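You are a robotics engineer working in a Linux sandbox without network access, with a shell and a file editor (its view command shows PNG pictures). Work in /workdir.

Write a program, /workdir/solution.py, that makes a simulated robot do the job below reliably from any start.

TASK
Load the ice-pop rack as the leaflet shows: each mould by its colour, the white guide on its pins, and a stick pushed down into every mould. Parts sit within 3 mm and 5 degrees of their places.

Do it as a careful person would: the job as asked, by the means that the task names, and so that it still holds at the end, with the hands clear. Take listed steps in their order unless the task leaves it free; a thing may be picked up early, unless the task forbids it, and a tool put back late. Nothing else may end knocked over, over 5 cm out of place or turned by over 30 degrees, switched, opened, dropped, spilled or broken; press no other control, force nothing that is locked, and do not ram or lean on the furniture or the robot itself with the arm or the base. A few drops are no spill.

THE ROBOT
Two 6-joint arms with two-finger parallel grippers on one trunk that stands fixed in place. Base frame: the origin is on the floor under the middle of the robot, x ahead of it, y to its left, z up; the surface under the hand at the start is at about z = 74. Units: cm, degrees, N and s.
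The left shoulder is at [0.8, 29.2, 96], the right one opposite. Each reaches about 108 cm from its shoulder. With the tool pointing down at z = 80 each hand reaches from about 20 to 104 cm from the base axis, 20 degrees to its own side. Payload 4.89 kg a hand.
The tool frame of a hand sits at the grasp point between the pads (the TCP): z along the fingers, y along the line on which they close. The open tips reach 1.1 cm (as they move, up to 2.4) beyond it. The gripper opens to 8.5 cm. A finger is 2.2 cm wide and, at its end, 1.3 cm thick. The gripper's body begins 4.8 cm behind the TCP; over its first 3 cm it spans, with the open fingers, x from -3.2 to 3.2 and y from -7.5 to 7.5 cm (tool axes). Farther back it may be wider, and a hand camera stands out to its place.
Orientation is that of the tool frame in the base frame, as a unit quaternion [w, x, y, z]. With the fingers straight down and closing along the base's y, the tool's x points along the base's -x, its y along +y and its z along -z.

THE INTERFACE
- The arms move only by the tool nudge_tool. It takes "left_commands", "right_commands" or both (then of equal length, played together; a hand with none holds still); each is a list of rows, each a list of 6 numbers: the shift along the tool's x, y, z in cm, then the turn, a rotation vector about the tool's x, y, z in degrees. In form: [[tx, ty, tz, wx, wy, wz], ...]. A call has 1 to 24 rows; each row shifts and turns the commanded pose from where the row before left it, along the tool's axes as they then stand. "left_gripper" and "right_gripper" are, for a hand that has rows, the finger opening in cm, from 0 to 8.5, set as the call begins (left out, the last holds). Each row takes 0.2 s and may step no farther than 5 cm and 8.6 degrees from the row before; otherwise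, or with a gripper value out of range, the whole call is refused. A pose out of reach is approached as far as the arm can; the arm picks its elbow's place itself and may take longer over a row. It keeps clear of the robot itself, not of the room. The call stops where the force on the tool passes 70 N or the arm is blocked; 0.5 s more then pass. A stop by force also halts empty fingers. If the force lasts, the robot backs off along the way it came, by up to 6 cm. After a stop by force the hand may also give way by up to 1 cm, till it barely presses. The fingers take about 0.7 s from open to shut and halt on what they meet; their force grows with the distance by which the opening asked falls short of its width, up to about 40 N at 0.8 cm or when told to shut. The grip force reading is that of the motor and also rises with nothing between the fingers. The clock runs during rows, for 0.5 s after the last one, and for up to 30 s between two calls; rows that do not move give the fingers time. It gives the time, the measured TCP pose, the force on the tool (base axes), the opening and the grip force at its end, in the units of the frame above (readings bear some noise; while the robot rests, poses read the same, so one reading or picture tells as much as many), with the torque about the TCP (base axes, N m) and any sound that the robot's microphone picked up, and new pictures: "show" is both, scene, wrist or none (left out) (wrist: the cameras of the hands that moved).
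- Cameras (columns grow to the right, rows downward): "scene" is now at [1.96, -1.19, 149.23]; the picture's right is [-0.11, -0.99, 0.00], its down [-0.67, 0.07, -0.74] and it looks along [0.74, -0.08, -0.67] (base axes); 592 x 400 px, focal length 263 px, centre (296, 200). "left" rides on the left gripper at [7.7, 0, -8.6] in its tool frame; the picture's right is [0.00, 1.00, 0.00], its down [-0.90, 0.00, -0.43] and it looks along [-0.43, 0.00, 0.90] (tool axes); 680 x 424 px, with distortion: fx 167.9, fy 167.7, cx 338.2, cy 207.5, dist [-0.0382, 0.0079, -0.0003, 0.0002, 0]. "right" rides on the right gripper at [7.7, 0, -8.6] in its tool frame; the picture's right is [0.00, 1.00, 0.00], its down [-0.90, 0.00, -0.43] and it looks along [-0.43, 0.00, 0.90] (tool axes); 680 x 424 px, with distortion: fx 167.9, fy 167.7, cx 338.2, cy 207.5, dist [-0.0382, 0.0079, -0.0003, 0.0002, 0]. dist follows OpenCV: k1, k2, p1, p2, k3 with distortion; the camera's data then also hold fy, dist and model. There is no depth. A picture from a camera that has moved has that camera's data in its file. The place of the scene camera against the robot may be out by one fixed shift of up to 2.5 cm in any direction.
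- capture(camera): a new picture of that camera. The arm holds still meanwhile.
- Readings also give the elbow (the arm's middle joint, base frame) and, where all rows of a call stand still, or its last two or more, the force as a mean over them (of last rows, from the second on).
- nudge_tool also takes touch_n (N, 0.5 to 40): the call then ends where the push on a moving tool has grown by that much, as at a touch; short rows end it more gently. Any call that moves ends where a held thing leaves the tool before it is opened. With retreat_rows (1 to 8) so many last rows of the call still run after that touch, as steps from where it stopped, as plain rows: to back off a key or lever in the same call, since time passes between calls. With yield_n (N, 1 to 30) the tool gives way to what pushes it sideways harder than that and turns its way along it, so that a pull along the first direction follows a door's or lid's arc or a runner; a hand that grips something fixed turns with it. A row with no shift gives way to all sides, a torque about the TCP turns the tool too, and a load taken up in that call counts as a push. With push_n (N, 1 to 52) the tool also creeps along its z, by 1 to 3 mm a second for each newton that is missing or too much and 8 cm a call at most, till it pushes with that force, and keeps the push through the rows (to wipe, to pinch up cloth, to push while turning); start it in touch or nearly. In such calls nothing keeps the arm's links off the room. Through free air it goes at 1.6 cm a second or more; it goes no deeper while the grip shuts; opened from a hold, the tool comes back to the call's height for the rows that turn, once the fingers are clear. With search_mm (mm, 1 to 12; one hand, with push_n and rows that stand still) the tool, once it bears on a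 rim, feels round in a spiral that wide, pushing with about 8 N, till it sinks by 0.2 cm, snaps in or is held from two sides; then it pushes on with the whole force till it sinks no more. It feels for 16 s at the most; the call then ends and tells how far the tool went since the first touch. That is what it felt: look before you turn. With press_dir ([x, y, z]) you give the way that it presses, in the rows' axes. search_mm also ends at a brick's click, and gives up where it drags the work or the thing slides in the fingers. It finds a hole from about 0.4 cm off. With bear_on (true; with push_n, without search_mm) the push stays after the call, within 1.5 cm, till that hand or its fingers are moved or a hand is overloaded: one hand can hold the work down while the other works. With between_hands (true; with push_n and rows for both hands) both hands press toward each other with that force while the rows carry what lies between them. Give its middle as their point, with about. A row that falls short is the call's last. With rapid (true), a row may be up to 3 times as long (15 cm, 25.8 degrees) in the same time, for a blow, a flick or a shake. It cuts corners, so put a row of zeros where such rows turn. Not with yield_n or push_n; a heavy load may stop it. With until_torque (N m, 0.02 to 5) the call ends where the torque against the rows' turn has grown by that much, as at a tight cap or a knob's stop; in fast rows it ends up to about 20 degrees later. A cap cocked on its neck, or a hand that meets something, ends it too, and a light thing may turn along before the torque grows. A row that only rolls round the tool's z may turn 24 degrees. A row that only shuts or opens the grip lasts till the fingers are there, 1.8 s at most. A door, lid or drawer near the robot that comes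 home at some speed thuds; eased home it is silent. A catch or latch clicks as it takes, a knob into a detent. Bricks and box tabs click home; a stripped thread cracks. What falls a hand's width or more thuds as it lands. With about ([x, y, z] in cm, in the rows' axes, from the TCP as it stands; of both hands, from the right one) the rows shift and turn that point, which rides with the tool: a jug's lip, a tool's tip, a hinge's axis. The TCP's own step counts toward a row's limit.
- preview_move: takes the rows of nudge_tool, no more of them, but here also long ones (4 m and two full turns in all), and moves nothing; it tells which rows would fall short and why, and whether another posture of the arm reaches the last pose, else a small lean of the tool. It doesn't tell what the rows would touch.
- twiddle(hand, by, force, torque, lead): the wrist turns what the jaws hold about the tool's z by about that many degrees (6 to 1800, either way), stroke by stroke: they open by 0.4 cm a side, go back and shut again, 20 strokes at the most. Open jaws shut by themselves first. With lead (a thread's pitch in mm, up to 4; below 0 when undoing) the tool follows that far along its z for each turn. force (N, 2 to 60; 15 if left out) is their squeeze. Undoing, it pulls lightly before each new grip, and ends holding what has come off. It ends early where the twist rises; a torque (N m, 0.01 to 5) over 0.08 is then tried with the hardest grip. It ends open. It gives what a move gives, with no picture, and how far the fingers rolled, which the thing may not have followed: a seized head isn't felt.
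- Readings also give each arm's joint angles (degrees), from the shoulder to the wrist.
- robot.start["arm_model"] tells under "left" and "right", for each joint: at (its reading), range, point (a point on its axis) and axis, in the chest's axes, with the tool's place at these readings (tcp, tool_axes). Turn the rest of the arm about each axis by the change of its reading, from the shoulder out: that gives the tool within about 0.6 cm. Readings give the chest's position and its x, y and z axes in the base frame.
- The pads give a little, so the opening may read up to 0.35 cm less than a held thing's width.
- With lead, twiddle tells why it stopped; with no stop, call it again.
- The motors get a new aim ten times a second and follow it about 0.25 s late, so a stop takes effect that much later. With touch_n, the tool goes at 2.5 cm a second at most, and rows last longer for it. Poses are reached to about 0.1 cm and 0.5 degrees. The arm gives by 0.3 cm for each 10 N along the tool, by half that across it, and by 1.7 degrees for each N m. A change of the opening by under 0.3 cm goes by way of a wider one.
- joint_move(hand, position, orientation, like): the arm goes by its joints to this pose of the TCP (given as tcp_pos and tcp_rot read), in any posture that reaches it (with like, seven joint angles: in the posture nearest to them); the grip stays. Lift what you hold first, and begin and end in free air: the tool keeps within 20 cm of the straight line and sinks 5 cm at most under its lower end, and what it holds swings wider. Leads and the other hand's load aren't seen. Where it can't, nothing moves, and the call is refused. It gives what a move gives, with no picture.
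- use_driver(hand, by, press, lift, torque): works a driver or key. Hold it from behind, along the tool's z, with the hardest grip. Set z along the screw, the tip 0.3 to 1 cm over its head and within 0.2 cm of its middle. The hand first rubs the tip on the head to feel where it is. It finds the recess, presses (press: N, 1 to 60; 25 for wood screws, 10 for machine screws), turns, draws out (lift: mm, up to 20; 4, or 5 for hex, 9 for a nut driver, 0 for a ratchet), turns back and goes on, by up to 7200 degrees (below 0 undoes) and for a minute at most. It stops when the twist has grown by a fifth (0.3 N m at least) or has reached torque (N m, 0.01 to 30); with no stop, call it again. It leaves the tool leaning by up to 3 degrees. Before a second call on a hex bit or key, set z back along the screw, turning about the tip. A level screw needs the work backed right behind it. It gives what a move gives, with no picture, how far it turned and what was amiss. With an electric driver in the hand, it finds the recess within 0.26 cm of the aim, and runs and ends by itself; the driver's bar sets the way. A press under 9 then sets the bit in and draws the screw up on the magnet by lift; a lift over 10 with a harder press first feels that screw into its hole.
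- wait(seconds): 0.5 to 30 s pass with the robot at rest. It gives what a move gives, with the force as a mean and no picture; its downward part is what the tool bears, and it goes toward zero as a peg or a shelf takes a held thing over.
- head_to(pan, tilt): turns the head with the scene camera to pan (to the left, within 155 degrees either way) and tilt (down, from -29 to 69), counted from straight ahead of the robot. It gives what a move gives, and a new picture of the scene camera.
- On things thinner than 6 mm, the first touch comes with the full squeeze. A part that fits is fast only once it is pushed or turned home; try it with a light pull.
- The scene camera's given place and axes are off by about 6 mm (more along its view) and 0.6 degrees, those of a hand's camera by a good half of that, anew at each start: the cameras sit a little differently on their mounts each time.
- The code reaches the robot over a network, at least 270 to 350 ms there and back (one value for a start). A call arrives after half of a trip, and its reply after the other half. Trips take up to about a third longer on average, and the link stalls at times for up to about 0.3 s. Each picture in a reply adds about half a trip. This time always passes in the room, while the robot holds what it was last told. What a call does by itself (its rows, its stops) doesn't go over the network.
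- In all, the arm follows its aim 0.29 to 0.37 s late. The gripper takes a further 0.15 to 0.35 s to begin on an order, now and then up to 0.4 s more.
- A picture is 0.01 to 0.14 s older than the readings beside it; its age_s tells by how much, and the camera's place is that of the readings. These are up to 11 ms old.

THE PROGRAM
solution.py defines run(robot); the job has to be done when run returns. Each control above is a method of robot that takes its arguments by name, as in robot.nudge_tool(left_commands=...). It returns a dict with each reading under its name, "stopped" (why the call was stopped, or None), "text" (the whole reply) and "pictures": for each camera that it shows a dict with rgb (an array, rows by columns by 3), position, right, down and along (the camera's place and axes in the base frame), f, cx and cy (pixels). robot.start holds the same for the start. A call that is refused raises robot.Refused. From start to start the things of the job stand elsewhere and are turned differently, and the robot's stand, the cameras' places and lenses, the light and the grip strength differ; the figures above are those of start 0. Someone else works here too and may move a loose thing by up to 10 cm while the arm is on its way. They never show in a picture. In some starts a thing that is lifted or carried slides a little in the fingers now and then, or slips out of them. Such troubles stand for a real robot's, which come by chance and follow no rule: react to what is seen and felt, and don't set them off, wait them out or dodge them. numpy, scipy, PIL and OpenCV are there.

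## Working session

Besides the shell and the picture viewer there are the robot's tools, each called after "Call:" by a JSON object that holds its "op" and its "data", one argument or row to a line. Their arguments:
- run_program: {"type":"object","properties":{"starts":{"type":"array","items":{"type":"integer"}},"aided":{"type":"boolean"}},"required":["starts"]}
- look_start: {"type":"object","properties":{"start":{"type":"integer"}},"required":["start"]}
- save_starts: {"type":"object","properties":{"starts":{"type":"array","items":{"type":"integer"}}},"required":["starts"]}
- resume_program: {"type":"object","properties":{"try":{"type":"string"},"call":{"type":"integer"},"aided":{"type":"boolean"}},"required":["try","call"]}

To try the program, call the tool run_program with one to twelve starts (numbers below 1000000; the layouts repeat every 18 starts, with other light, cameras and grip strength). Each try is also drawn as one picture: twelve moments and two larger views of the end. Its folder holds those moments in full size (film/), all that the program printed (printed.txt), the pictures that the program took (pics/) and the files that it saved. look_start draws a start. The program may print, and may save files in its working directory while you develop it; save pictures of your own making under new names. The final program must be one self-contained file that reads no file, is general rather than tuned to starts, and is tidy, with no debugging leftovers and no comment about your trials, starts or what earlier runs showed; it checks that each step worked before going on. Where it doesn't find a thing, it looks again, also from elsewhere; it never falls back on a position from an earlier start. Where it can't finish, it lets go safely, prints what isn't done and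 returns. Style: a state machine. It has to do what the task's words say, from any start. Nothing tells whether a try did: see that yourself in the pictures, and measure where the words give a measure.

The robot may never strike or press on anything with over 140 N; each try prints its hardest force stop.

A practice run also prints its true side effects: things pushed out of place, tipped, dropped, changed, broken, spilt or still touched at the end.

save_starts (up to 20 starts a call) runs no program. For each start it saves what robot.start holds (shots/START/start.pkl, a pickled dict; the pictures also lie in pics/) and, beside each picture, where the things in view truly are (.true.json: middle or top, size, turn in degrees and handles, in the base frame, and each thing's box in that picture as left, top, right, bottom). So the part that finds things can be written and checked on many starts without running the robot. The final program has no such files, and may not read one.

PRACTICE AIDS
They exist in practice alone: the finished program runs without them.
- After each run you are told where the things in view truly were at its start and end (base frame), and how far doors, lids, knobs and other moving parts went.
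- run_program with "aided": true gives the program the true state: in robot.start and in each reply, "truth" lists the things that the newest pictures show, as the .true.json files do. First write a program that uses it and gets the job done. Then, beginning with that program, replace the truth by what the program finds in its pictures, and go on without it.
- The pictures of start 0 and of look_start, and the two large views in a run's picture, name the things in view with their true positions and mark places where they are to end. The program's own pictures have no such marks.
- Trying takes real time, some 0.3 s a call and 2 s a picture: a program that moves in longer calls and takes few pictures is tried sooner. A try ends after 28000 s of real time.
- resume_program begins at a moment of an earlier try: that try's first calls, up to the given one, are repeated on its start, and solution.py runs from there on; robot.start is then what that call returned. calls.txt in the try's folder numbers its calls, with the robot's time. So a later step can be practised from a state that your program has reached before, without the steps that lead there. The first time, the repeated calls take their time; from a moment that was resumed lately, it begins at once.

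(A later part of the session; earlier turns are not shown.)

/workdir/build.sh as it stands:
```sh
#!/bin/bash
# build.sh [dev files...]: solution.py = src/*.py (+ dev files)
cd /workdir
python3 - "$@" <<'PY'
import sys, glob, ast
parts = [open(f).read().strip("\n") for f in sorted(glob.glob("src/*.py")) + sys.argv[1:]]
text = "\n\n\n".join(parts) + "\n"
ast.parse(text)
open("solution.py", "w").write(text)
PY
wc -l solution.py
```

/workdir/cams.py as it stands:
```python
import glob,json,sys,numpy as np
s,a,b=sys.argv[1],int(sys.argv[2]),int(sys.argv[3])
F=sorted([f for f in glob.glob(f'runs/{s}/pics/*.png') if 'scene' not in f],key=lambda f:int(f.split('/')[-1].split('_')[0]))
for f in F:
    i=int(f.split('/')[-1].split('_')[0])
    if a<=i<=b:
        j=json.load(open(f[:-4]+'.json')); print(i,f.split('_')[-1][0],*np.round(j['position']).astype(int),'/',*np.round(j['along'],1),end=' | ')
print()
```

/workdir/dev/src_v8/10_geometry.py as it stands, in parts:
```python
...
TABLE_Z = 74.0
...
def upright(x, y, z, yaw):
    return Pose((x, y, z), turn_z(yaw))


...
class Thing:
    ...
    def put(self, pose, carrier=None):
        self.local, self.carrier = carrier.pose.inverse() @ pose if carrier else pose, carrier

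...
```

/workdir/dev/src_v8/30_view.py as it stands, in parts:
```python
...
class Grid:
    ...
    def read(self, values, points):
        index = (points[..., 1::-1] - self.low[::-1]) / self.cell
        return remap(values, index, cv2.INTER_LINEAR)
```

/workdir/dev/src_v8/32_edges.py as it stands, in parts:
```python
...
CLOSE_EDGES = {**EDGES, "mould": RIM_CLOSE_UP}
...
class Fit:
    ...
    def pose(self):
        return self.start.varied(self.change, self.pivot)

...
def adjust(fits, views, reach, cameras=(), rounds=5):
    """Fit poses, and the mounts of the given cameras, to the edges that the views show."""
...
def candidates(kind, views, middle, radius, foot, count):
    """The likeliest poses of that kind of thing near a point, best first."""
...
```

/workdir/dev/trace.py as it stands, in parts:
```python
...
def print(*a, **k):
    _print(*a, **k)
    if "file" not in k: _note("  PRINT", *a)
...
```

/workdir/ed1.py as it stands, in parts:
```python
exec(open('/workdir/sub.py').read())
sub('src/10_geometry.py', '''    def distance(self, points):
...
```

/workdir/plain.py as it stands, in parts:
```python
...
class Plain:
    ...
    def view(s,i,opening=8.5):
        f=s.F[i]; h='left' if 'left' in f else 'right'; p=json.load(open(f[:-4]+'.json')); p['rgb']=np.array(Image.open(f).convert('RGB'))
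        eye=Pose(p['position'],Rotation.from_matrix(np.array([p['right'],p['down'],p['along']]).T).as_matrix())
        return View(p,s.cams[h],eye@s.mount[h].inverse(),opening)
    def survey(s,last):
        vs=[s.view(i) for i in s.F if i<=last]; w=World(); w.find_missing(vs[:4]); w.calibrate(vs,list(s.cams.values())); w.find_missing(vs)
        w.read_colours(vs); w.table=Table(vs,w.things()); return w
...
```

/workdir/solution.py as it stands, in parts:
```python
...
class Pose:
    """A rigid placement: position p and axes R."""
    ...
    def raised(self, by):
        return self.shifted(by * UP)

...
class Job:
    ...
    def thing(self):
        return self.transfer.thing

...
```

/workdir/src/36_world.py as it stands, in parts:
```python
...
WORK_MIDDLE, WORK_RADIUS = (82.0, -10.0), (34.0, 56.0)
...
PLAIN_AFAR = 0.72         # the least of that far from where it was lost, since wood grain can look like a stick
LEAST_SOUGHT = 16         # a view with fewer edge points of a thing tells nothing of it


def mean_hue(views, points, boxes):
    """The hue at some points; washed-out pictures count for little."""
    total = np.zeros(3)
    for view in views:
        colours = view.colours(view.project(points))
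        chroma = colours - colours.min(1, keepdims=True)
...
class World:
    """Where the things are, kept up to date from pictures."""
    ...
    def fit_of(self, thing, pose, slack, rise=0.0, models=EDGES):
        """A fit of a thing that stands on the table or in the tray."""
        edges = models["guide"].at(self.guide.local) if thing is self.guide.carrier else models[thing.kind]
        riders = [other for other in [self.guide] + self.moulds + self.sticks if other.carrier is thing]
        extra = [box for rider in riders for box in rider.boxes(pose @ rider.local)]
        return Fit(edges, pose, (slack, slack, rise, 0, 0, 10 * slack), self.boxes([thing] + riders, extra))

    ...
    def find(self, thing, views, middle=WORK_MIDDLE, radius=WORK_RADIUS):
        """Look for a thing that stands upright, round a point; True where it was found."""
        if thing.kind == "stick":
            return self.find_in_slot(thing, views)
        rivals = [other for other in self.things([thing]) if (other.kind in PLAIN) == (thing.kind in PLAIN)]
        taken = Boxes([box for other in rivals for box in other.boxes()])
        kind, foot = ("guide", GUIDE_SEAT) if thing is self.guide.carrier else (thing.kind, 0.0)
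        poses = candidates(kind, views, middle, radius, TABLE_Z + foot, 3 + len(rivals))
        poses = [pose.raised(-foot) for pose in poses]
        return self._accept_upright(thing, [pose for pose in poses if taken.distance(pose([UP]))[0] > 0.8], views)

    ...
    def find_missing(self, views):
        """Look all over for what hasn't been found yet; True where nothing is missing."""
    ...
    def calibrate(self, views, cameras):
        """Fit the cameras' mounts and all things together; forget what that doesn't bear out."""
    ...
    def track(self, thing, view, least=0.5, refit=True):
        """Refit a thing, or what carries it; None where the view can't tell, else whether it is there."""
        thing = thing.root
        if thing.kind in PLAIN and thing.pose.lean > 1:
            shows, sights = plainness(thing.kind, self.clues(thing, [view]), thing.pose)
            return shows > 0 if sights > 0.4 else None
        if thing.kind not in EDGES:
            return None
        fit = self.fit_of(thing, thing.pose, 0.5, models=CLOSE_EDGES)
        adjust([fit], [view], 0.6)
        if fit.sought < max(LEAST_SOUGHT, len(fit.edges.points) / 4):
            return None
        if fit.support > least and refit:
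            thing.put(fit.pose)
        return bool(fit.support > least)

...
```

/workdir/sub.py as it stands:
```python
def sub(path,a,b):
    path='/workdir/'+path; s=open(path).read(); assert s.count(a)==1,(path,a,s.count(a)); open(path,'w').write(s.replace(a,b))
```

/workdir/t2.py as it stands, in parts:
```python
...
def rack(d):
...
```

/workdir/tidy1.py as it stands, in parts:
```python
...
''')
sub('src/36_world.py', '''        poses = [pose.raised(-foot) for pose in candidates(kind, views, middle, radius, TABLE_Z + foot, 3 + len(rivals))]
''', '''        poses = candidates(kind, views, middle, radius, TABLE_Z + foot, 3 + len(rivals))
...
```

View /tmp/a158.png

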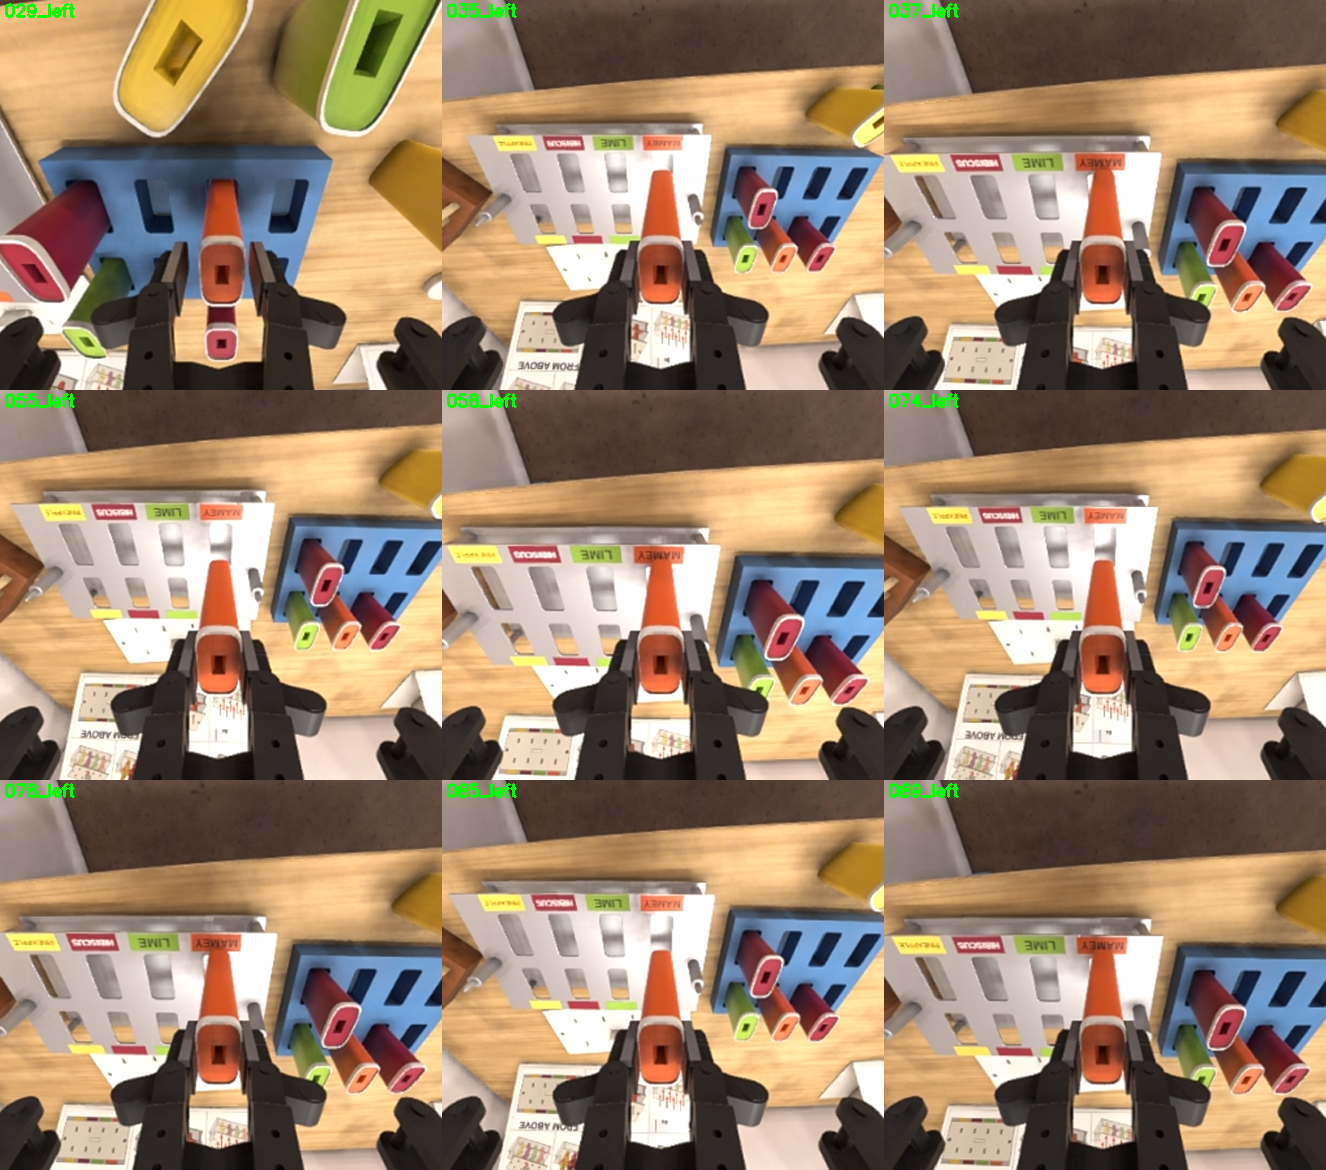

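```bash
cd /workdir; export OMP_NUM_THREADS=1; cat > t63.py <<'E'
exec(open('/workdir/plain.py').read())
P=Plain('030_start158'); w=P.survey(21)
print('survey',np.round(w.rack.pose.p,2),round(w.rack.pose.yaw,2))
for i in (35,37,55,56,58,74,75,78,85,86,89,95,96,98,106,108,136,138,145,147,153,155,162,164,170,173,179,181,210,212,219,221,226,229,235,237,244,246,252,254,279,281,297,299):
    v=P.view(i,2.4)
    fit=w.fit_of(w.rack,w.rack.pose,0.5,models=CLOSE_EDGES); adjust([fit],[v],0.6)
    r=w.track(w.rack,v)
    print(i,r,np.round(w.rack.pose.p,2),round(w.rack.pose.yaw,2),'support %.2f sought %d of %d'%(fit.support,fit.sought,len(fit.edges.points)))
E
time python3 t63.py; cat src/32_edges.py; grep -n -i "rack" runs/030_start158/*.txt | head
```

```text
survey [ 84.77 -17.32  74.  ] 85.73
35 True [ 84.81 -17.33  74.  ] 85.69 support 0.52 sought 192 of 196
37 True [ 84.83 -17.32  74.  ] 85.7 support 0.56 sought 179 of 196
55 True [ 84.83 -17.33  74.  ] 85.53 support 0.53 sought 196 of 196
56 True [ 84.8 -17.3  74. ] 85.82 support 0.50 sought 193 of 196
58 True [ 84.8  -17.33  74.  ] 85.63 support 0.52 sought 178 of 196
74 True [ 84.81 -17.3   74.  ] 85.59 support 0.54 sought 196 of 196
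75 True [ 84.8 -17.3  74. ] 85.57 support 0.53 sought 196 of 196
78 True [ 84.8  -17.33  74.  ] 85.75 support 0.55 sought 179 of 196
85 True [ 84.83 -17.34  74.  ] 85.59 support 0.53 sought 196 of 196
86 True [ 84.8  -17.32  74.  ] 85.74 support 0.52 sought 195 of 196
89 True [ 84.77 -17.32  74.  ] 85.64 support 0.51 sought 178 of 196
95 True [ 84.83 -17.33  74.  ] 85.62 support 0.54 sought 196 of 196
96 True [ 84.79 -17.31  74.  ] 85.56 support 0.54 sought 196 of 196
98 True [ 84.81 -17.32  74.  ] 85.75 support 0.51 sought 179 of 196
106 True [ 84.8  -17.32  74.  ] 85.63 support 0.53 sought 196 of 196
108 True [ 84.79 -17.32  74.  ] 85.71 support 0.52 sought 178 of 196
136 True [ 84.77 -17.33  74.  ] 85.7 support 0.52 sought 196 of 196
138 True [ 84.74 -17.34  74.  ] 85.78 support 0.54 sought 196 of 196
145 True [ 84.78 -17.3   74.  ] 85.75 support 0.53 sought 196 of 196
147 True [ 84.76 -17.34  74.  ] 85.74 support 0.54 sought 196 of 196
153 True [ 84.76 -17.33  74.  ] 85.77 support 0.52 sought 196 of 196
155 True [ 84.74 -17.36  74.  ] 85.79 support 0.53 sought 196 of 196
162 True [ 84.78 -17.33  74.  ] 85.79 support 0.51 sought 196 of 196
164 True [ 84.76 -17.29  74.  ] 85.78 support 0.54 sought 196 of 196
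170 True [ 84.79 -17.35  74.  ] 85.83 support 0.52 sought 196 of 196
173 True [ 84.76 -17.32  74.  ] 85.75 support 0.55 sought 196 of 196
179 True [ 84.75 -17.32  74.  ] 85.75 support 0.52 sought 196 of 196
181 True [ 84.77 -17.32  74.  ] 85.79 support 0.54 sought 196 of 196
210 True [ 84.77 -17.32  74.  ] 85.75 support 0.51 sought 196 of 196
212 True [ 84.78 -17.33  74.  ] 85.78 support 0.53 sought 196 of 196
219 True [ 84.77 -17.33  74.  ] 85.79 support 0.52 sought 196 of 196
221 True [ 84.75 -17.33  74.  ] 85.77 support 0.54 sought 196 of 196
226 True [ 84.75 -17.35  74.  ] 85.73 support 0.53 sought 196 of 196
229 True [ 84.77 -17.33  74.  ] 85.75 support 0.54 sought 196 of 196
235 True [ 84.79 -17.35  74.  ] 85.73 support 0.53 sought 196 of 196
237 True [ 84.77 -17.31  74.  ] 85.73 support 0.54 sought 196 of 196
244 True [ 84.74 -17.33  74.  ] 85.7 support 0.54 sought 196 of 196
246 True [ 84.77 -17.29  74.  ] 85.76 support 0.52 sought 196 of 196
252 False [ 84.77 -17.29  74.  ] 85.76 support 0.49 sought 196 of 196
254 True [ 84.77 -17.32  74.  ] 85.74 support 0.55 sought 196 of 196
279 True [ 84.76 -17.31  74.  ] 85.78 support 0.53 sought 196 of 196
281 False [ 84.76 -17.31  74.  ] 85.78 support 0.48 sought 195 of 196
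297 True [ 84.74 -17.33  74.  ] 85.76 support 0.60 sought 180 of 196
299 True [ 84.75 -17.32  74.  ] 85.75 support 0.57 sought 175 of 196

# ---------------------------------------------------------------------------------- edges

ANY, COLOUR, DARK_INSIDE, BROWN_INSIDE, VIVID_INSIDE, WHITE_INSIDE, WHITE_OUTSIDE, WHITE_LINE, DARK_LINE = range(9)


@dataclass
class Edges:
    """Points on a thing's edges, with the edge's direction, its outward side and its look.

    A point shows while the cosine of its outward side to the eye's bearing is within facing.
    """
    points: np.ndarray
    along: np.ndarray
    outward: np.ndarray
    looks: np.ndarray
    facing: np.ndarray

    def __add__(self, other):
        return Edges(*(np.concatenate(pair) for pair in zip(vars(self).values(), vars(other).values())))

    def at(self, pose):
        return replace(self, points=pose(self.points), along=self.along @ pose.R.T, outward=self.outward @ pose.R.T)

    def only(self, least, most):
        """These edges as part of an outline, which depends on where it is seen from."""
        return replace(self, facing=np.tile([least, most], (len(self.points), 1)))


def level_edges(points, outward, centres, z, look):
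    points = np.array([[x + a, y + b, z] for x, y in centres for a, b in points])
    outward = unit(np.tile(np.c_[outward, np.zeros(len(outward))], (len(centres), 1)))
    return Edges(points, np.cross(outward, UP), outward, np.full(len(points), look), None).only(-2, 2)


def oblong(size, z, look, counts, centres=((0, 0),), span=0.8):
    """The straight sides of rectangles; counts are the points on a long and on a short side."""
    points, outward = [], []
    for axis, side in itertools.product((0, 1), (-1, 1)):
        for t in np.linspace(-span, span, counts[axis]) if counts[axis] > 1 else [0] * counts[axis]:
            points.append(np.roll([t, side], axis) * np.array(size[:2]) / 2)
            outward.append(np.roll([0, side], axis))
    return level_edges(points, outward, centres, z, look)


def oval(size, z, look, count, centres=((0, 0),), power=2):
    """Ellipses or, with a higher power, their squarer kin; the points are evenly spread."""
    angles, half = np.linspace(0, 2 * np.pi, 400), np.array(size[:2]) / 2
    circle = np.c_[np.cos(angles), np.sin(angles)]
    curve = circle / (np.abs(circle) ** power).sum(1, keepdims=True) ** (1 / power)
    way = np.r_[0, np.linalg.norm(np.diff(curve * half, axis=0), axis=1).cumsum()]
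    curve = curve[np.searchsorted(way, np.arange(count) * way[-1] / count)]
    return level_edges(curve * half, np.sign(curve) * np.abs(curve) ** (power - 1) / half, centres, z, look)


def block_outline(size, look):
    """The outline of a block, as seen from above."""
    return (oblong(size, size[2], look, (22, 14), span=0.92).only(-1, -0.02)
            + oblong(size, 0, look, (22, 14), span=0.92).only(0.02, 1))


MOUNT_SPREAD = (0.25, 0.25, 0.45, 0.4, 0.4, 0.4)
LABELS = tuple(itertools.product(COLUMNS, (-LABEL_Y, LABEL_Y)))
TOP = {"rack": 5.97, "mould": 9.5, "guide": 0.6, "holder": 2.5, "tray": 2.5}
BLOCKS = ("holder", "tray")
SOCKET = (1.55, 0.75)
RIM = oval((5.07, 2.27), TOP["mould"], WHITE_LINE, 32, power=4)
RIM_CLOSE_UP = (oval((4.86, 2.06), 9.52, WHITE_OUTSIDE, 48, power=4)
                + oval(SIZE["mould"], RIM_FOOT, WHITE_INSIDE, 48, power=4).only(0.5, 1)
                + oblong(SOCKET, 9.33, DARK_INSIDE, (0, 4), span=0.5))
EDGES = {
    "rack": (oblong((2.42, 5.07), TOP["rack"], ANY, (2, 4), PLACES, 0.6)
             + oblong((4.4, 1.58), TOP["rack"], COLOUR, (4, 1), LABELS, 0.7)
             + oblong(SIZE["rack"], TOP["rack"], ANY, (0, 10), span=0.9)),
    "mould": RIM + oblong(SOCKET, 9.33, DARK_INSIDE, (3, 2), span=0.5),
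    "guide": (oblong(SIZE["guide"], TOP["guide"], WHITE_INSIDE, (24, 14), span=0.92)
              + oblong((0, 1.2), 0.35, DARK_INSIDE, (1, 0), PLACES)
              + oblong((0, 1.2), 0.35, DARK_LINE, (0, 2), PLACES, 0.4)),
    "holder": block_outline(SIZE["holder"], BROWN_INSIDE),
    "tray": block_outline(SIZE["tray"], COLOUR),
}
CLOSE_EDGES = {**EDGES, "mould": RIM_CLOSE_UP}
HELD_EDGES = {**EDGES, "mould": RIM_CLOSE_UP + oval(MOULD_FOOT, 0, VIVID_INSIDE, 72, power=4).only(0.5, 1)}


@dataclass
class Sighting:
    """Where a view shows points of a thing's edges, as lines through pixels.

    runs tells along which of the thing's axes each edge runs; sought counts those in view by axis.
    """
    view: View
    points: np.ndarray
    pixels: np.ndarray
    normals: np.ndarray
    runs: np.ndarray
    sought: np.ndarray

    def linearise(self, pose):
        """The misses in pixels, and their slopes by the thing's pose and by the camera's."""
        relative = self.view.eye.inverse() @ pose
        local = relative(self.points)
        probes = self.view.camera.pixels(local + 0.01 * np.eye(4, 3, -1)[:, None])
        misses = ((probes - self.pixels) * self.normals).sum(2)
        by_local = (misses[1:] - misses[0]).T / 0.01
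        by_point = by_local @ relative.R
        return (misses[0], np.c_[by_point, np.radians(np.cross(self.points, by_point))],
                -np.c_[by_local, np.radians(np.cross(local, by_local))])


def edge_responses(profiles):
    """For colour profiles across edges, with four samples to a pixel: how much each look fits."""
    slope = 4 * ndimage.gaussian_filter1d(profiles, 2.5, axis=1, order=1)
    whiteness = profiles[..., 1:].min(2)
    whitening = 6 * ndimage.gaussian_filter1d(whiteness, 2.5, axis=1, order=1)
    strength = np.linalg.norm(slope, axis=2)
    browning = ndimage.gaussian_filter1d(np.log((profiles[..., 0] + 10) / (profiles[..., 1] + 10)), 8, axis=1, order=1)
    return np.stack([
        strength,
        np.linalg.norm(slope - slope.mean(2, keepdims=True), axis=2),
        slope.sum(2) / 1.7,
        np.clip(-200 * browning - 0.3, 0, 1) * (strength + np.maximum((slope / (profiles + 20)) @ (-130, 150, 0), 0)),
        -500 * ndimage.gaussian_filter1d(np.ptp(profiles, axis=2) / (profiles.max(2) + 30), 2.5, axis=1, order=1),
        -whitening,
        whitening,
        -40 * ndimage.gaussian_filter1d(whiteness, 3.5, axis=1, order=2),
        40 * ndimage.gaussian_filter1d(profiles.mean(2), 4.5, axis=1, order=2),
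    ])


def sight(view, edges, pose, reach, boxes=None):
    """Seek each edge that should be in view, up to reach (cm) from where the pose has it."""
    placed = edges.at(pose)
    pixels = view.project(placed.points)
    along = unit(view.project(placed.points + 0.01 * placed.along) - pixels)
    normals = along[:, ::-1] * [-1, 1]
    scale = ((view.project(placed.points + 0.01 * placed.outward) - pixels) * normals).sum(1) / 0.01
    normals *= np.where(scale < 0, -1, 1)[:, None]
    limits = np.clip(reach * np.abs(scale), 1.2, 12)
    offsets = np.arange(-4 * math.ceil(limits.max() + 2), 4 * math.ceil(limits.max() + 2) + 1) / 4
    lines = pixels[:, None] + offsets[:, None] * normals[:, None]
    profiles = sum(view.colours(lines + side * along[:, None]) for side in (-0.8, 0, 0.8)) / 3
    index = np.arange(len(pixels))
    response = edge_responses(profiles)[edges.looks, index]
    before, here, after = response[:, :-2], response[:, 1:-1], response[:, 2:]
    nearness = np.abs(offsets[1:-1]) / limits[:, None]
    peaks = (here >= before) & (here > after) & (nearness <= 1) & view.clear(lines)[:, 1:-1]
    merit = np.where(peaks, here * (1 - 0.4 * nearness ** 2), 0)
    best = merit.argmax(1)
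    a, b, c = before[index, best], here[index, best], after[index, best]
    found = offsets[best + 1] + (a - c) / np.minimum(a - 2 * b + c, -1e-6) / 8
    facing = (unit((pose.inverse()(view.eye.p) - edges.points) * [1, 1, 0]) * edges.outward).sum(1)
    sought = (view.sees(placed.points, boxes) & (np.abs(scale) > 2.0)
              & (facing >= edges.facing[:, 0]) & (facing <= edges.facing[:, 1]))
    good, runs = sought & (merit[index, best] > 5), np.eye(3)[np.abs(edges.along).argmax(1)]
    pixels += found[:, None] * normals
    return Sighting(view, edges.points[good], pixels[good], normals[good], runs[good], runs[sought].sum(0))


@dataclass
class Fit:
    """A pose to be fitted to edges. It may leave its start by about spread, about the pivot."""
    edges: Edges
    start: Pose
    spread: tuple
    boxes: Boxes = None
    pivot: np.ndarray = field(default_factory=lambda: np.zeros(3))
    change: np.ndarray = field(default_factory=lambda: np.zeros(6))
    sought: int = 0
    support: float = 0.0

    @property
    def pose(self):
        return self.start.varied(self.change, self.pivot)

    def slopes(self, by_pose):
        return np.c_[by_pose[:, :3], by_pose[:, 3:] - np.radians(np.cross(self.pivot, by_pose[:, :3]))]

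    def rate(self, sightings):
        """The support is the share of the edges that are found, less where those of one direction fail."""
        sought = sum((s.sought for s in sightings), np.zeros(3))
        found = sum(((np.abs(s.linearise(self.pose)[0]) < 0.9) @ s.runs for s in sightings), np.zeros(3))
        self.sought = int(sought.sum())
        share = found.sum() / max(self.sought, 1)
        self.support = float(min(share, 2 * ((found + 3 * share) / (sought + 3)).min()))


def adjust(fits, views, reach, cameras=(), rounds=5):
    """Fit poses, and the mounts of the given cameras, to the edges that the views show."""
    unknowns = [fit.change for fit in fits] + [camera.error for camera in cameras]
    spread = np.concatenate([fit.spread for fit in fits] + [MOUNT_SPREAD] * len(cameras))
    stiffness = 1 / np.maximum(spread, 1e-4) ** 2
    for width in np.geomspace(reach, 0.12, rounds):
        sightings = [(k, sight(view, fit.edges, fit.pose, width, fit.boxes))
                     for k, fit in enumerate(fits) for view in views]
        for _ in range(3):
            matrix, pull = np.diag(stiffness), stiffness * np.concatenate(unknowns)
            for k, sighting in sightings:
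                misses, by_pose, by_camera = sighting.linearise(fits[k].pose)
                slopes, index = fits[k].slopes(by_pose), 6 * k + np.arange(6)
                if sighting.view.camera in cameras:
                    slopes = np.c_[slopes, by_camera]
                    index = np.r_[index, 6 * (len(fits) + cameras.index(sighting.view.camera)) + np.arange(6)]
                weighted = slopes.T * 2 / (1 + (misses / (0.25 + 2 * width)) ** 2)
                matrix[np.ix_(index, index)] += weighted @ slopes
                pull[index] += weighted @ misses
            for unknown, step in zip(unknowns, np.linalg.solve(matrix, pull).reshape(-1, 6)):
                unknown -= step
    for k, fit in enumerate(fits):
        fit.rate([sighting for index, sighting in sightings if index == k])


# ------------------------------------------------------------------------- finding things

def hsv(colours):
    """Hue in degrees from -180 to 180, saturation and value."""
    values = cv2.cvtColor(np.float32(colours).reshape(-1, 1, 3) / 255, cv2.COLOR_RGB2HSV).reshape(colours.shape)
    return wrap(values[..., 0]), values[..., 1], values[..., 2]


def tint(kind, image):
    """A measure that is greater by 1 or more inside the top of such a thing than round it."""
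    if kind == "mould":
        return -np.log(image.sum(2) + 40) / 0.35
    hue, saturation, value = hsv(image)
    if kind == "holder":
        return 1.0 * ((hue > 6) & (hue < 28) & (saturation > 0.45) & (value < 0.75))
    if kind == "tray":
        return 1.0 * ((hue < -120) & (saturation > 0.25))
    return 2.5 * ((saturation < 0.25) & (value > 0.4))


def edge_field(image):
    """The image's edges as doubled directions, of length 1 at the most."""
    slope = (cv2.Sobel(image, -1, 0, 1) + 1j * cv2.Sobel(image, -1, 1, 0)) / 8
    return ndimage.gaussian_filter((slope ** 2).sum(2) / ((np.abs(slope) ** 2).sum(2) + 6.0 ** 2), 0.7)


def stencil(grid, points, values):
    """The transform of values that are spread at points round the origin, for correlating."""
    image = np.zeros((len(grid.xs), len(grid.ys)), np.complex64)
    np.add.at(image, tuple(np.round(points[:, :2] / grid.cell).astype(int).T), values)
    return np.conj(fft.fft2(image)) / len(points)


def scan(kind, views, grid, foot):
    """How well the top of that kind of thing fits the views, for each yaw and cell."""
    points, size = grid.points(foot + TOP[kind]), np.array(SIZE[kind][:2])
    layers = []
    for view in views:
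        pixels = view.project(points)
        image, clear = cv2.GaussianBlur(view.colours(pixels), (0, 0), 0.7), view.clear(pixels)
        seen = cv2.blur(clear.astype(np.float32), (round(size[1] / grid.cell),) * 2)
        layers.append((fft.fft2(np.complex64(edge_field(image) * clear)), fft.fft2(np.float32(tint(kind, image))),
                       np.float32(np.minimum(view.sharpness(points), 7)) * seen ** 2))
    if kind == "mould":
        edges, yaws = RIM, np.arange(0, 180, 15)
        rings = [oval(ring, 0, ANY, 24) for ring in ((0.9, 0.2), (3.4, 1.6))]
    else:
        edges, yaws = EDGES[kind], np.arange(0, 180, 6 if kind in BLOCKS else 3)
        rings = [oblong(ring, 0, ANY, (30, 20)) for ring in (size - 1.5, size + 4)]
    slack = np.ones((2 * round(0.5 / grid.cell) + 1,) * 2, np.uint8)
    scores = np.zeros((len(yaws),) + points.shape[:2], np.float32)
    for k, yaw in enumerate(yaws):
        placed, inner, outer = (e.at(upright(0, 0, 0, yaw)) for e in [edges] + rings)
        outline = stencil(grid, placed.points, (placed.outward @ [1, 1j, 0]) ** 2)
        contrast = stencil(grid, inner.points, 1) - stencil(grid, outer.points, 1)
        for lines, tints, weight in layers:
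            score = np.clip(fft.ifft2(tints * contrast).real, 0, 1)
            if kind not in BLOCKS:
                score *= np.maximum(fft.ifft2(lines * outline).real, 0)
            scores[k] += weight * (0.8 * cv2.dilate(score, slack) + 0.2 * score)
    return yaws, scores / (sum(layer[2] for layer in layers) + 2)


def candidates(kind, views, middle, radius, foot, count):
    """The likeliest poses of that kind of thing near a point, best first."""
    cell = 0.2 if kind == "mould" else 1 / 3
    half = [cell * fft.next_fast_len(round(2 * (r + SIZE[kind][0] / 2) / cell)) / 2 for r in radius]
    grid = Grid(np.subtract(middle[:2], half), np.add(middle[:2], half) - cell / 2, cell)
    yaws, scores = scan(kind, views, grid, foot)
    near = (np.abs(grid.xs - middle[0]) <= radius[0])[:, None] & (np.abs(grid.ys - middle[1]) <= radius[1])
    best, found = scores.max(0) * near, []
    while len(found) < count and best.max() > 0.1:
        i, j = np.unravel_index(best.argmax(), best.shape)
        found.append(upright(grid.xs[i], grid.ys[j], foot, yaws[scores[:, i, j].argmax()]))
        best[np.hypot(grid.xs[:, None] - grid.xs[i], grid.ys - grid.ys[j]) < 2.4] = 0
    return found
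runs/030_start158/printed.txt:22:The rack isn't where it was.
runs/030_start158/printed.txt:25:The rack is loaded.
real	0m38.867s
user	0m38.092s
sys	0m0.458s
```

```bash
cd /workdir; export OMP_NUM_THREADS=1; cat > t64.py <<'E'
exec(open('/workdir/plain.py').read())
P=Plain('030_start158')
vs=[P.view(i) for i in P.F if i<=21]; w=World()
poses=candidates('rack',vs[:4],WORK_MIDDLE,WORK_RADIUS,TABLE_Z,3)
for p in poses:
    print('cand',np.round(p.p,2),round(p.yaw,1))
    for v in vs[:4]:
        f=w.fit_of(w.rack,p,2.0,rise=0.4); adjust([f],[v],0.8); print('    ',np.round(f.pose.p,2),round(f.pose.yaw,1),round(f.support,2),f.sought)
p=upright(86.4,-17.5,74,86)
for v in vs[:4]:
    f=w.fit_of(w.rack,p,2.0,rise=0.4); adjust([f],[v],0.8); print('true',np.round(f.pose.p,2),round(f.pose.yaw,1),round(f.support,2),f.sought)
w.find_missing(vs[:4]); print(w.rack.pose.p)
w.calibrate(vs,list(P.cams.values())); print(w.rack.pose.p,[np.round(c.error,2) for c in P.cams.values()])
for name,pose in (('est',w.rack.pose),('true',p)):
    f=w.fit_of(w.rack,pose,1.0); adjust([f],vs,0.7); print(name,np.round(f.pose.p,2),round(f.support,2),f.sought)
    for i in (35,37,136,138):
        f=w.fit_of(w.rack,pose,0.5); adjust([f],[P.view(i,2.4)],0.6); print('  ',i,np.round(f.pose.p,2),round(f.support,2),f.sought)
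for c in P.cams.values(): c.error[:]=0
w.rack.put(p); w.calibrate(vs,list(P.cams.values())); print(w.rack.pose.p,[np.round(c.error,2) for c in P.cams.values()])
f=w.fit_of(w.rack,w.rack.pose,1.0); adjust([f],vs,0.7); print(np.round(f.pose.p,2),round(f.support,2),f.sought)
for i in (35,37,136,138):
    f=w.fit_of(w.rack,w.rack.pose,0.5); adjust([f],[P.view(i,2.4)],0.6); print('  ',i,np.round(f.pose.p,2),round(f.support,2),f.sought)
E
time python3 t64.py; ls shots | tr '\n' ' '
```

```text
cand [ 85.33 -17.67  74.  ] 87.0
     [ 84.98 -17.23  73.79] 85.9 0.67 151
     [ 84.96 -17.19  73.78] 85.7 0.69 196
     [ 84.77 -18.04  74.32] 85.9 0.63 189
     [ 84.76 -18.02  74.35] 85.6 0.52 196
cand [ 88. -18.  74.] 87.0
     [ 88.23 -17.43  73.81] 85.8 0.61 122
     [ 88.18 -17.41  73.79] 85.9 0.58 196
     [ 88.06 -18.29  74.33] 85.8 0.61 191
     [ 87.9  -18.25  74.36] 85.7 0.58 196
cand [ 79.67 -17.    74.  ] 84.0
     [ 79.94 -16.9   73.73] 85.5 0.46 189
     [ 79.49 -16.82  73.78] 86.5 0.35 196
     [ 79.42 -17.47  74.32] 82.9 0.38 189
     [ 79.49 -17.64  74.3 ] 85.9 0.3 196
true [ 86.55 -17.29  73.83] 85.8 0.98 136
true [ 86.56 -17.32  73.78] 85.7 0.97 196
true [ 86.35 -18.16  74.36] 85.8 0.98 190
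true [ 86.32 -18.14  74.35] 85.7 0.95 196
[ 84.96 -17.19  74.  ]
[ 84.77 -17.32  74.  ] [array([-0.01,  0.05, -0.18,  0.16, -0.14,  0.05]), array([ 0.5 , -0.09,  0.34,  0.06,  0.28,  0.07])]
est [ 84.77 -17.32  74.  ] 0.58 1844
   35 [ 84.81 -17.33  74.  ] 0.52 192
   37 [ 84.83 -17.32  74.  ] 0.56 179
   136 [ 84.77 -17.33  74.  ] 0.52 196
   138 [ 84.74 -17.34  74.  ] 0.54 196
true [ 86.34 -17.44  74.  ] 0.97 1857
   35 [ 86.41 -17.44  74.  ] 0.88 186
   37 [ 86.4  -17.44  74.  ] 0.85 169
   136 [ 86.34 -17.45  74.  ] 0.93 196
   138 [ 86.31 -17.46  74.  ] 0.92 190
[ 86.34 -17.44  74.  ] [array([-0.01,  0.05, -0.18,  0.17, -0.14,  0.07]), array([ 0.51, -0.09,  0.34,  0.07,  0.28,  0.06])]
[ 86.34 -17.44  74.  ] 0.97 1857
   35 [ 86.4  -17.44  74.  ] 0.88 186
   37 [ 86.39 -17.44  74.  ] 0.85 169
   136 [ 86.33 -17.44  74.  ] 0.93 196
   138 [ 86.31 -17.45  74.  ] 0.92 190
0 1 10 104 109 11 12 13 14 15 154 157 158 16 17 2 3 4 5 6 7 8 9 real	0m52.409s
user	0m52.005s
sys	0m0.425s
```

```bash
cd /workdir; export OMP_NUM_THREADS=1; cp -r src dev/src_v9; python3 - <<'E'
exec(open('/workdir/sub.py').read())
sub('src/36_world.py','''LEAST_SOUGHT = 16         # a view with fewer edge points of a thing tells nothing of it
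''','''LEAST_SOUGHT = 16         # a view with fewer edge points of a thing tells nothing of it
WELL = 0.75               # the share of a thing's edges from which a fit is beyond doubt


def look_alikes(thing, pose):
    """The pose and, of the rack, those in which one edge of its labels takes the place of the other."""
    return [pose @ Pose((0, y, 0)) for y in ((0, -1.4, 1.4) if thing.kind == "rack" else (0,))]
''')
sub('src/36_world.py','''        poses = [pose.raised(-foot) for pose in poses]
''','''        poses = [other.raised(-foot) for pose in poses for other in look_alikes(thing, pose)]
''')
sub('src/36_world.py','''        fit = self.fit_of(thing, thing.pose, 0.5, models=CLOSE_EDGES)
        adjust([fit], [view], 0.6)
        if fit.sought < max(LEAST_SOUGHT, len(fit.edges.points) / 4):
            return None
''','''        fit, *others = (self.fit_of(thing, pose, 0.5, models=CLOSE_EDGES) for pose in look_alikes(thing, thing.pose))
        adjust([fit], [view], 0.6)
        if fit.sought < max(LEAST_SOUGHT, len(fit.edges.points) / 4):
            return None
        for other in others if fit.support < WELL else ():
            adjust([other], [view], 0.6)
            fit = other if other.support > max(WELL, fit.support + 0.2) and other.sought > 0.8 * fit.sought else fit
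''')
E
sed -n 1,30p src/36_world.py; ./build.sh; awk 'length>120' solution.py; cat rl.py | head -20
cat > t65.py <<'E'
exec(open('/workdir/plain.py').read())
import time
P=Plain('030_start158'); t=time.process_time(); w=P.survey(21); print('survey',np.round(w.rack.pose.p,2),round(w.rack.pose.yaw,2),time.process_time()-t)
for i in (35,37,136,138,279,281):
    for dx in (-1.6,1.6,-1.0,1.0,0):
        w.rack.put(upright(86.4+dx,-17.45,74,85.75))
        r=w.track(w.rack,P.view(i,2.4)); print(i,dx,r,np.round(w.rack.pose.p[:2],2),end=' | ')
    print()
E
python3 t65.py
```

```text
# ----------------------------------------------------------------------------- the world

WORK_MIDDLE, WORK_RADIUS = (82.0, -10.0), (34.0, 56.0)
SURE = 0.6                # the share of a thing's edges that has to be found
PLAIN = {"mould": 0.9, "stick": 0.48}      # how plainly a thing has to show where it lies
PLAIN_AFAR = 0.72         # the least of that far from where it was lost, since wood grain can look like a stick
LEAST_SOUGHT = 16         # a view with fewer edge points of a thing tells nothing of it
WELL = 0.75               # the share of a thing's edges from which a fit is beyond doubt


def look_alikes(thing, pose):
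    """The pose and, of the rack, those in which one edge of its labels takes the place of the other."""
    return [pose @ Pose((0, y, 0)) for y in ((0, -1.4, 1.4) if thing.kind == "rack" else (0,))]


def mean_hue(views, points, boxes):
    """The hue at some points; washed-out pictures count for little."""
    total = np.zeros(3)
    for view in views:
        colours = view.colours(view.project(points))
        chroma = colours - colours.min(1, keepdims=True)
        weight = view.sees(points, boxes) * view.sharpness(points) * np.where(colours.max(1) < 250, 1, 0.05)
        total += (weight * hsv(colours)[1] ** 2) @ chroma
    return float(hsv(255 * unit(total)[None])[0][0])


class World:
    """Where the things are, kept up to date from pictures."""

2249 solution.py
exec(open('/workdir/load.py').read())
class Run:
        s.path=path if '/' in path else 'runs/'+path; s.L=pickle.load(open(s.path+'/log.pkl','rb')); s.cams={}
        F=[f for f in sorted(glob.glob(s.path+'/pics/*.png'),key=lambda f:int(f.split('/')[-1].split('_')[0])) if 'scene' not in f and '/000_' not in f]; s.files=dict(zip(s.pics(),F))
        s.err=next((r['errors'] for r in reversed(s.L) if 'errors' in r),None)
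    def view(s,i,h=None):
        r=s.L[i]; h=h or [k for k in r['pictures'] if k!='scene'][0]; p=dict(r['pictures'][h])
        p['rgb']=np.array(Image.open(s.files[i]).convert('RGB'))
        if h not in s.cams:
            s.cams[h]=Camera(p)
            if s.err: s.cams[h].error=s.err[h].copy()
        v=View(p,s.cams[h],tool_of(r,h),r[h+'_opening']); v.hand=h; v.i=i; v.truth=r.get('truth'); v.opening=r[h+'_opening']; return v
    def pics(s): return [i for i,r in enumerate(s.L) if i and any(k!='scene' for k in r['pictures'])]
    def world(s,i):
        for r in s.L[i::-1]:
            if 'world' in r: return [(k,f,Pose(p,R),c) for k,f,p,R,c in r['world']]
def crop(v,box,z=4,pts=()):
    x0,y0,x1,y1=box; im=cv2.resize(v.rgb[y0:y1,x0:x1],None,fx=z,fy=z,interpolation=cv2.INTER_CUBIC)
    for px,col in pts:
survey [ 86.34 -17.44  74.  ] 85.73 32.370004998000006
35 -1.6 True [ 86.4  -17.44] | 35 1.6 True [ 86.4  -17.44] | 35 -1.0 True [ 86.4  -17.44] | 35 1.0 True [ 86.4  -17.44] | 35 0 True [ 86.4  -17.44] | 
37 -1.6 True [ 86.39 -17.44] | 37 1.6 True [ 86.39 -17.44] | 37 -1.0 True [ 86.39 -17.44] | 37 1.0 True [ 86.39 -17.44] | 37 0 True [ 86.39 -17.44] | 
136 -1.6 True [ 86.33 -17.44] | 136 1.6 True [ 86.33 -17.44] | 136 -1.0 True [ 86.33 -17.44] | 136 1.0 True [ 86.33 -17.44] | 136 0 True [ 86.33 -17.44] | 
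138 -1.6 True [ 86.31 -17.45] | 138 1.6 True [ 86.31 -17.45] | 138 -1.0 True [ 86.31 -17.45] | 138 1.0 True [ 86.31 -17.45] | 138 0 True [ 86.31 -17.45] | 
279 -1.6 True [ 86.33 -17.43] | 279 1.6 True [ 86.33 -17.43] | 279 -1.0 True [ 86.33 -17.43] | 279 1.0 True [ 86.33 -17.43] | 279 0 True [ 86.33 -17.43] | 
281 -1.6 True [ 86.31 -17.44] | 281 1.6 True [ 86.31 -17.44] | 281 -1.0 True [ 86.31 -17.44] | 281 1.0 True [ 86.31 -17.44] | 281 0 True [ 86.31 -17.44] | 
```

```bash
cd /workdir; cat t60.py; python3 cams.py 030_start154 1 24; grep -n "stick" runs/030_start154/*.txt | head -3; ls runs/030_start154
```

```text
exec(open('/workdir/plain.py').read())
P=Plain('024_start109'); w=P.survey(21); load_all(w)
print(w.rack.pose.p,w.rack.pose.yaw,w.holder.pose.p,w.holder.pose.yaw)
st=sorted(w.sticks,key=lambda s:-s.pose.p[1])[:4]
for s,seat in zip(st[:3],sorted([q for q in w.seats(st[0],w.rack) if q.pose.p[0]>w.rack.pose.p[0]],key=lambda q:q.pose.p[1])): s.put(seat.pose,w.rack)
t=st[3]; t.put(None); vs=[P.view(i) for i in (308,310,311,312,313,314,315,316)]
p=w.guess(t,vs,np.array([77,-39,78.]),(8,8)); print(w.accept(t,p,vs),t.pose.p,t.pose(11.4*UP),t.pose.lean,w.rack.pose.inverse()(t.pose(11.4*UP)))
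C=pickle.load(open('cases.pkl','rb')); C['s024_109']=(w,t,P.arms); pickle.dump(C,open('cases.pkl','wb'))
pl=Planner(w,P.arms)
for k in range(5):
    tr=pl.rescue(t); g=tr.grasp; sp=pl.space([t]); tool=g.on(t.pose); b=hand_balls(g.opening)
    print(g.hand,g.width,g.grip,g.low,'cost %.1f'%tr.cost,tool.p,tool.R[:,2],np.array([sp.gaps(np.c_[tool.shifted(z*g.way(t.pose))(b[:,:3]),b[:,3]])[0] for z in range(0,9)]))
    pl.blame(tr)
2 l 56 20 113 / 0.4 0.0 -0.9 | 4 l 79 20 113 / 0.4 0.0 -0.9 | 7 r 57 -20 112 / 0.4 -0.0 -0.9 | 8 r 78 -20 113 / 0.4 -0.0 -0.9 | 10 r 81 -29 103 / 0.2 0.4 -0.9 | 12 r 80 -27 103 / 0.4 0.0 -0.9 | 13 r 81 -26 103 / 0.1 -0.4 -0.9 | 15 r 88 -28 97 / 0.8 -0.0 -0.6 | 16 r 80 -53 100 / 0.7 0.0 -0.8 | 19 l 85 -1 105 / -0.0 0.4 -0.9 | 21 l 78 1 103 / 0.7 0.0 -0.8 | 22 l 83 8 103 / 0.2 -0.6 -0.8 | 
runs/030_start154/printed.txt:1:The stick left the fingers.
runs/030_start154/printed.txt:2:No way was found to move the stick.
runs/030_start154/printed.txt:3:The stick wasn't found again.
calls.txt
film
film.png
pics
printed.txt
solution.py
```

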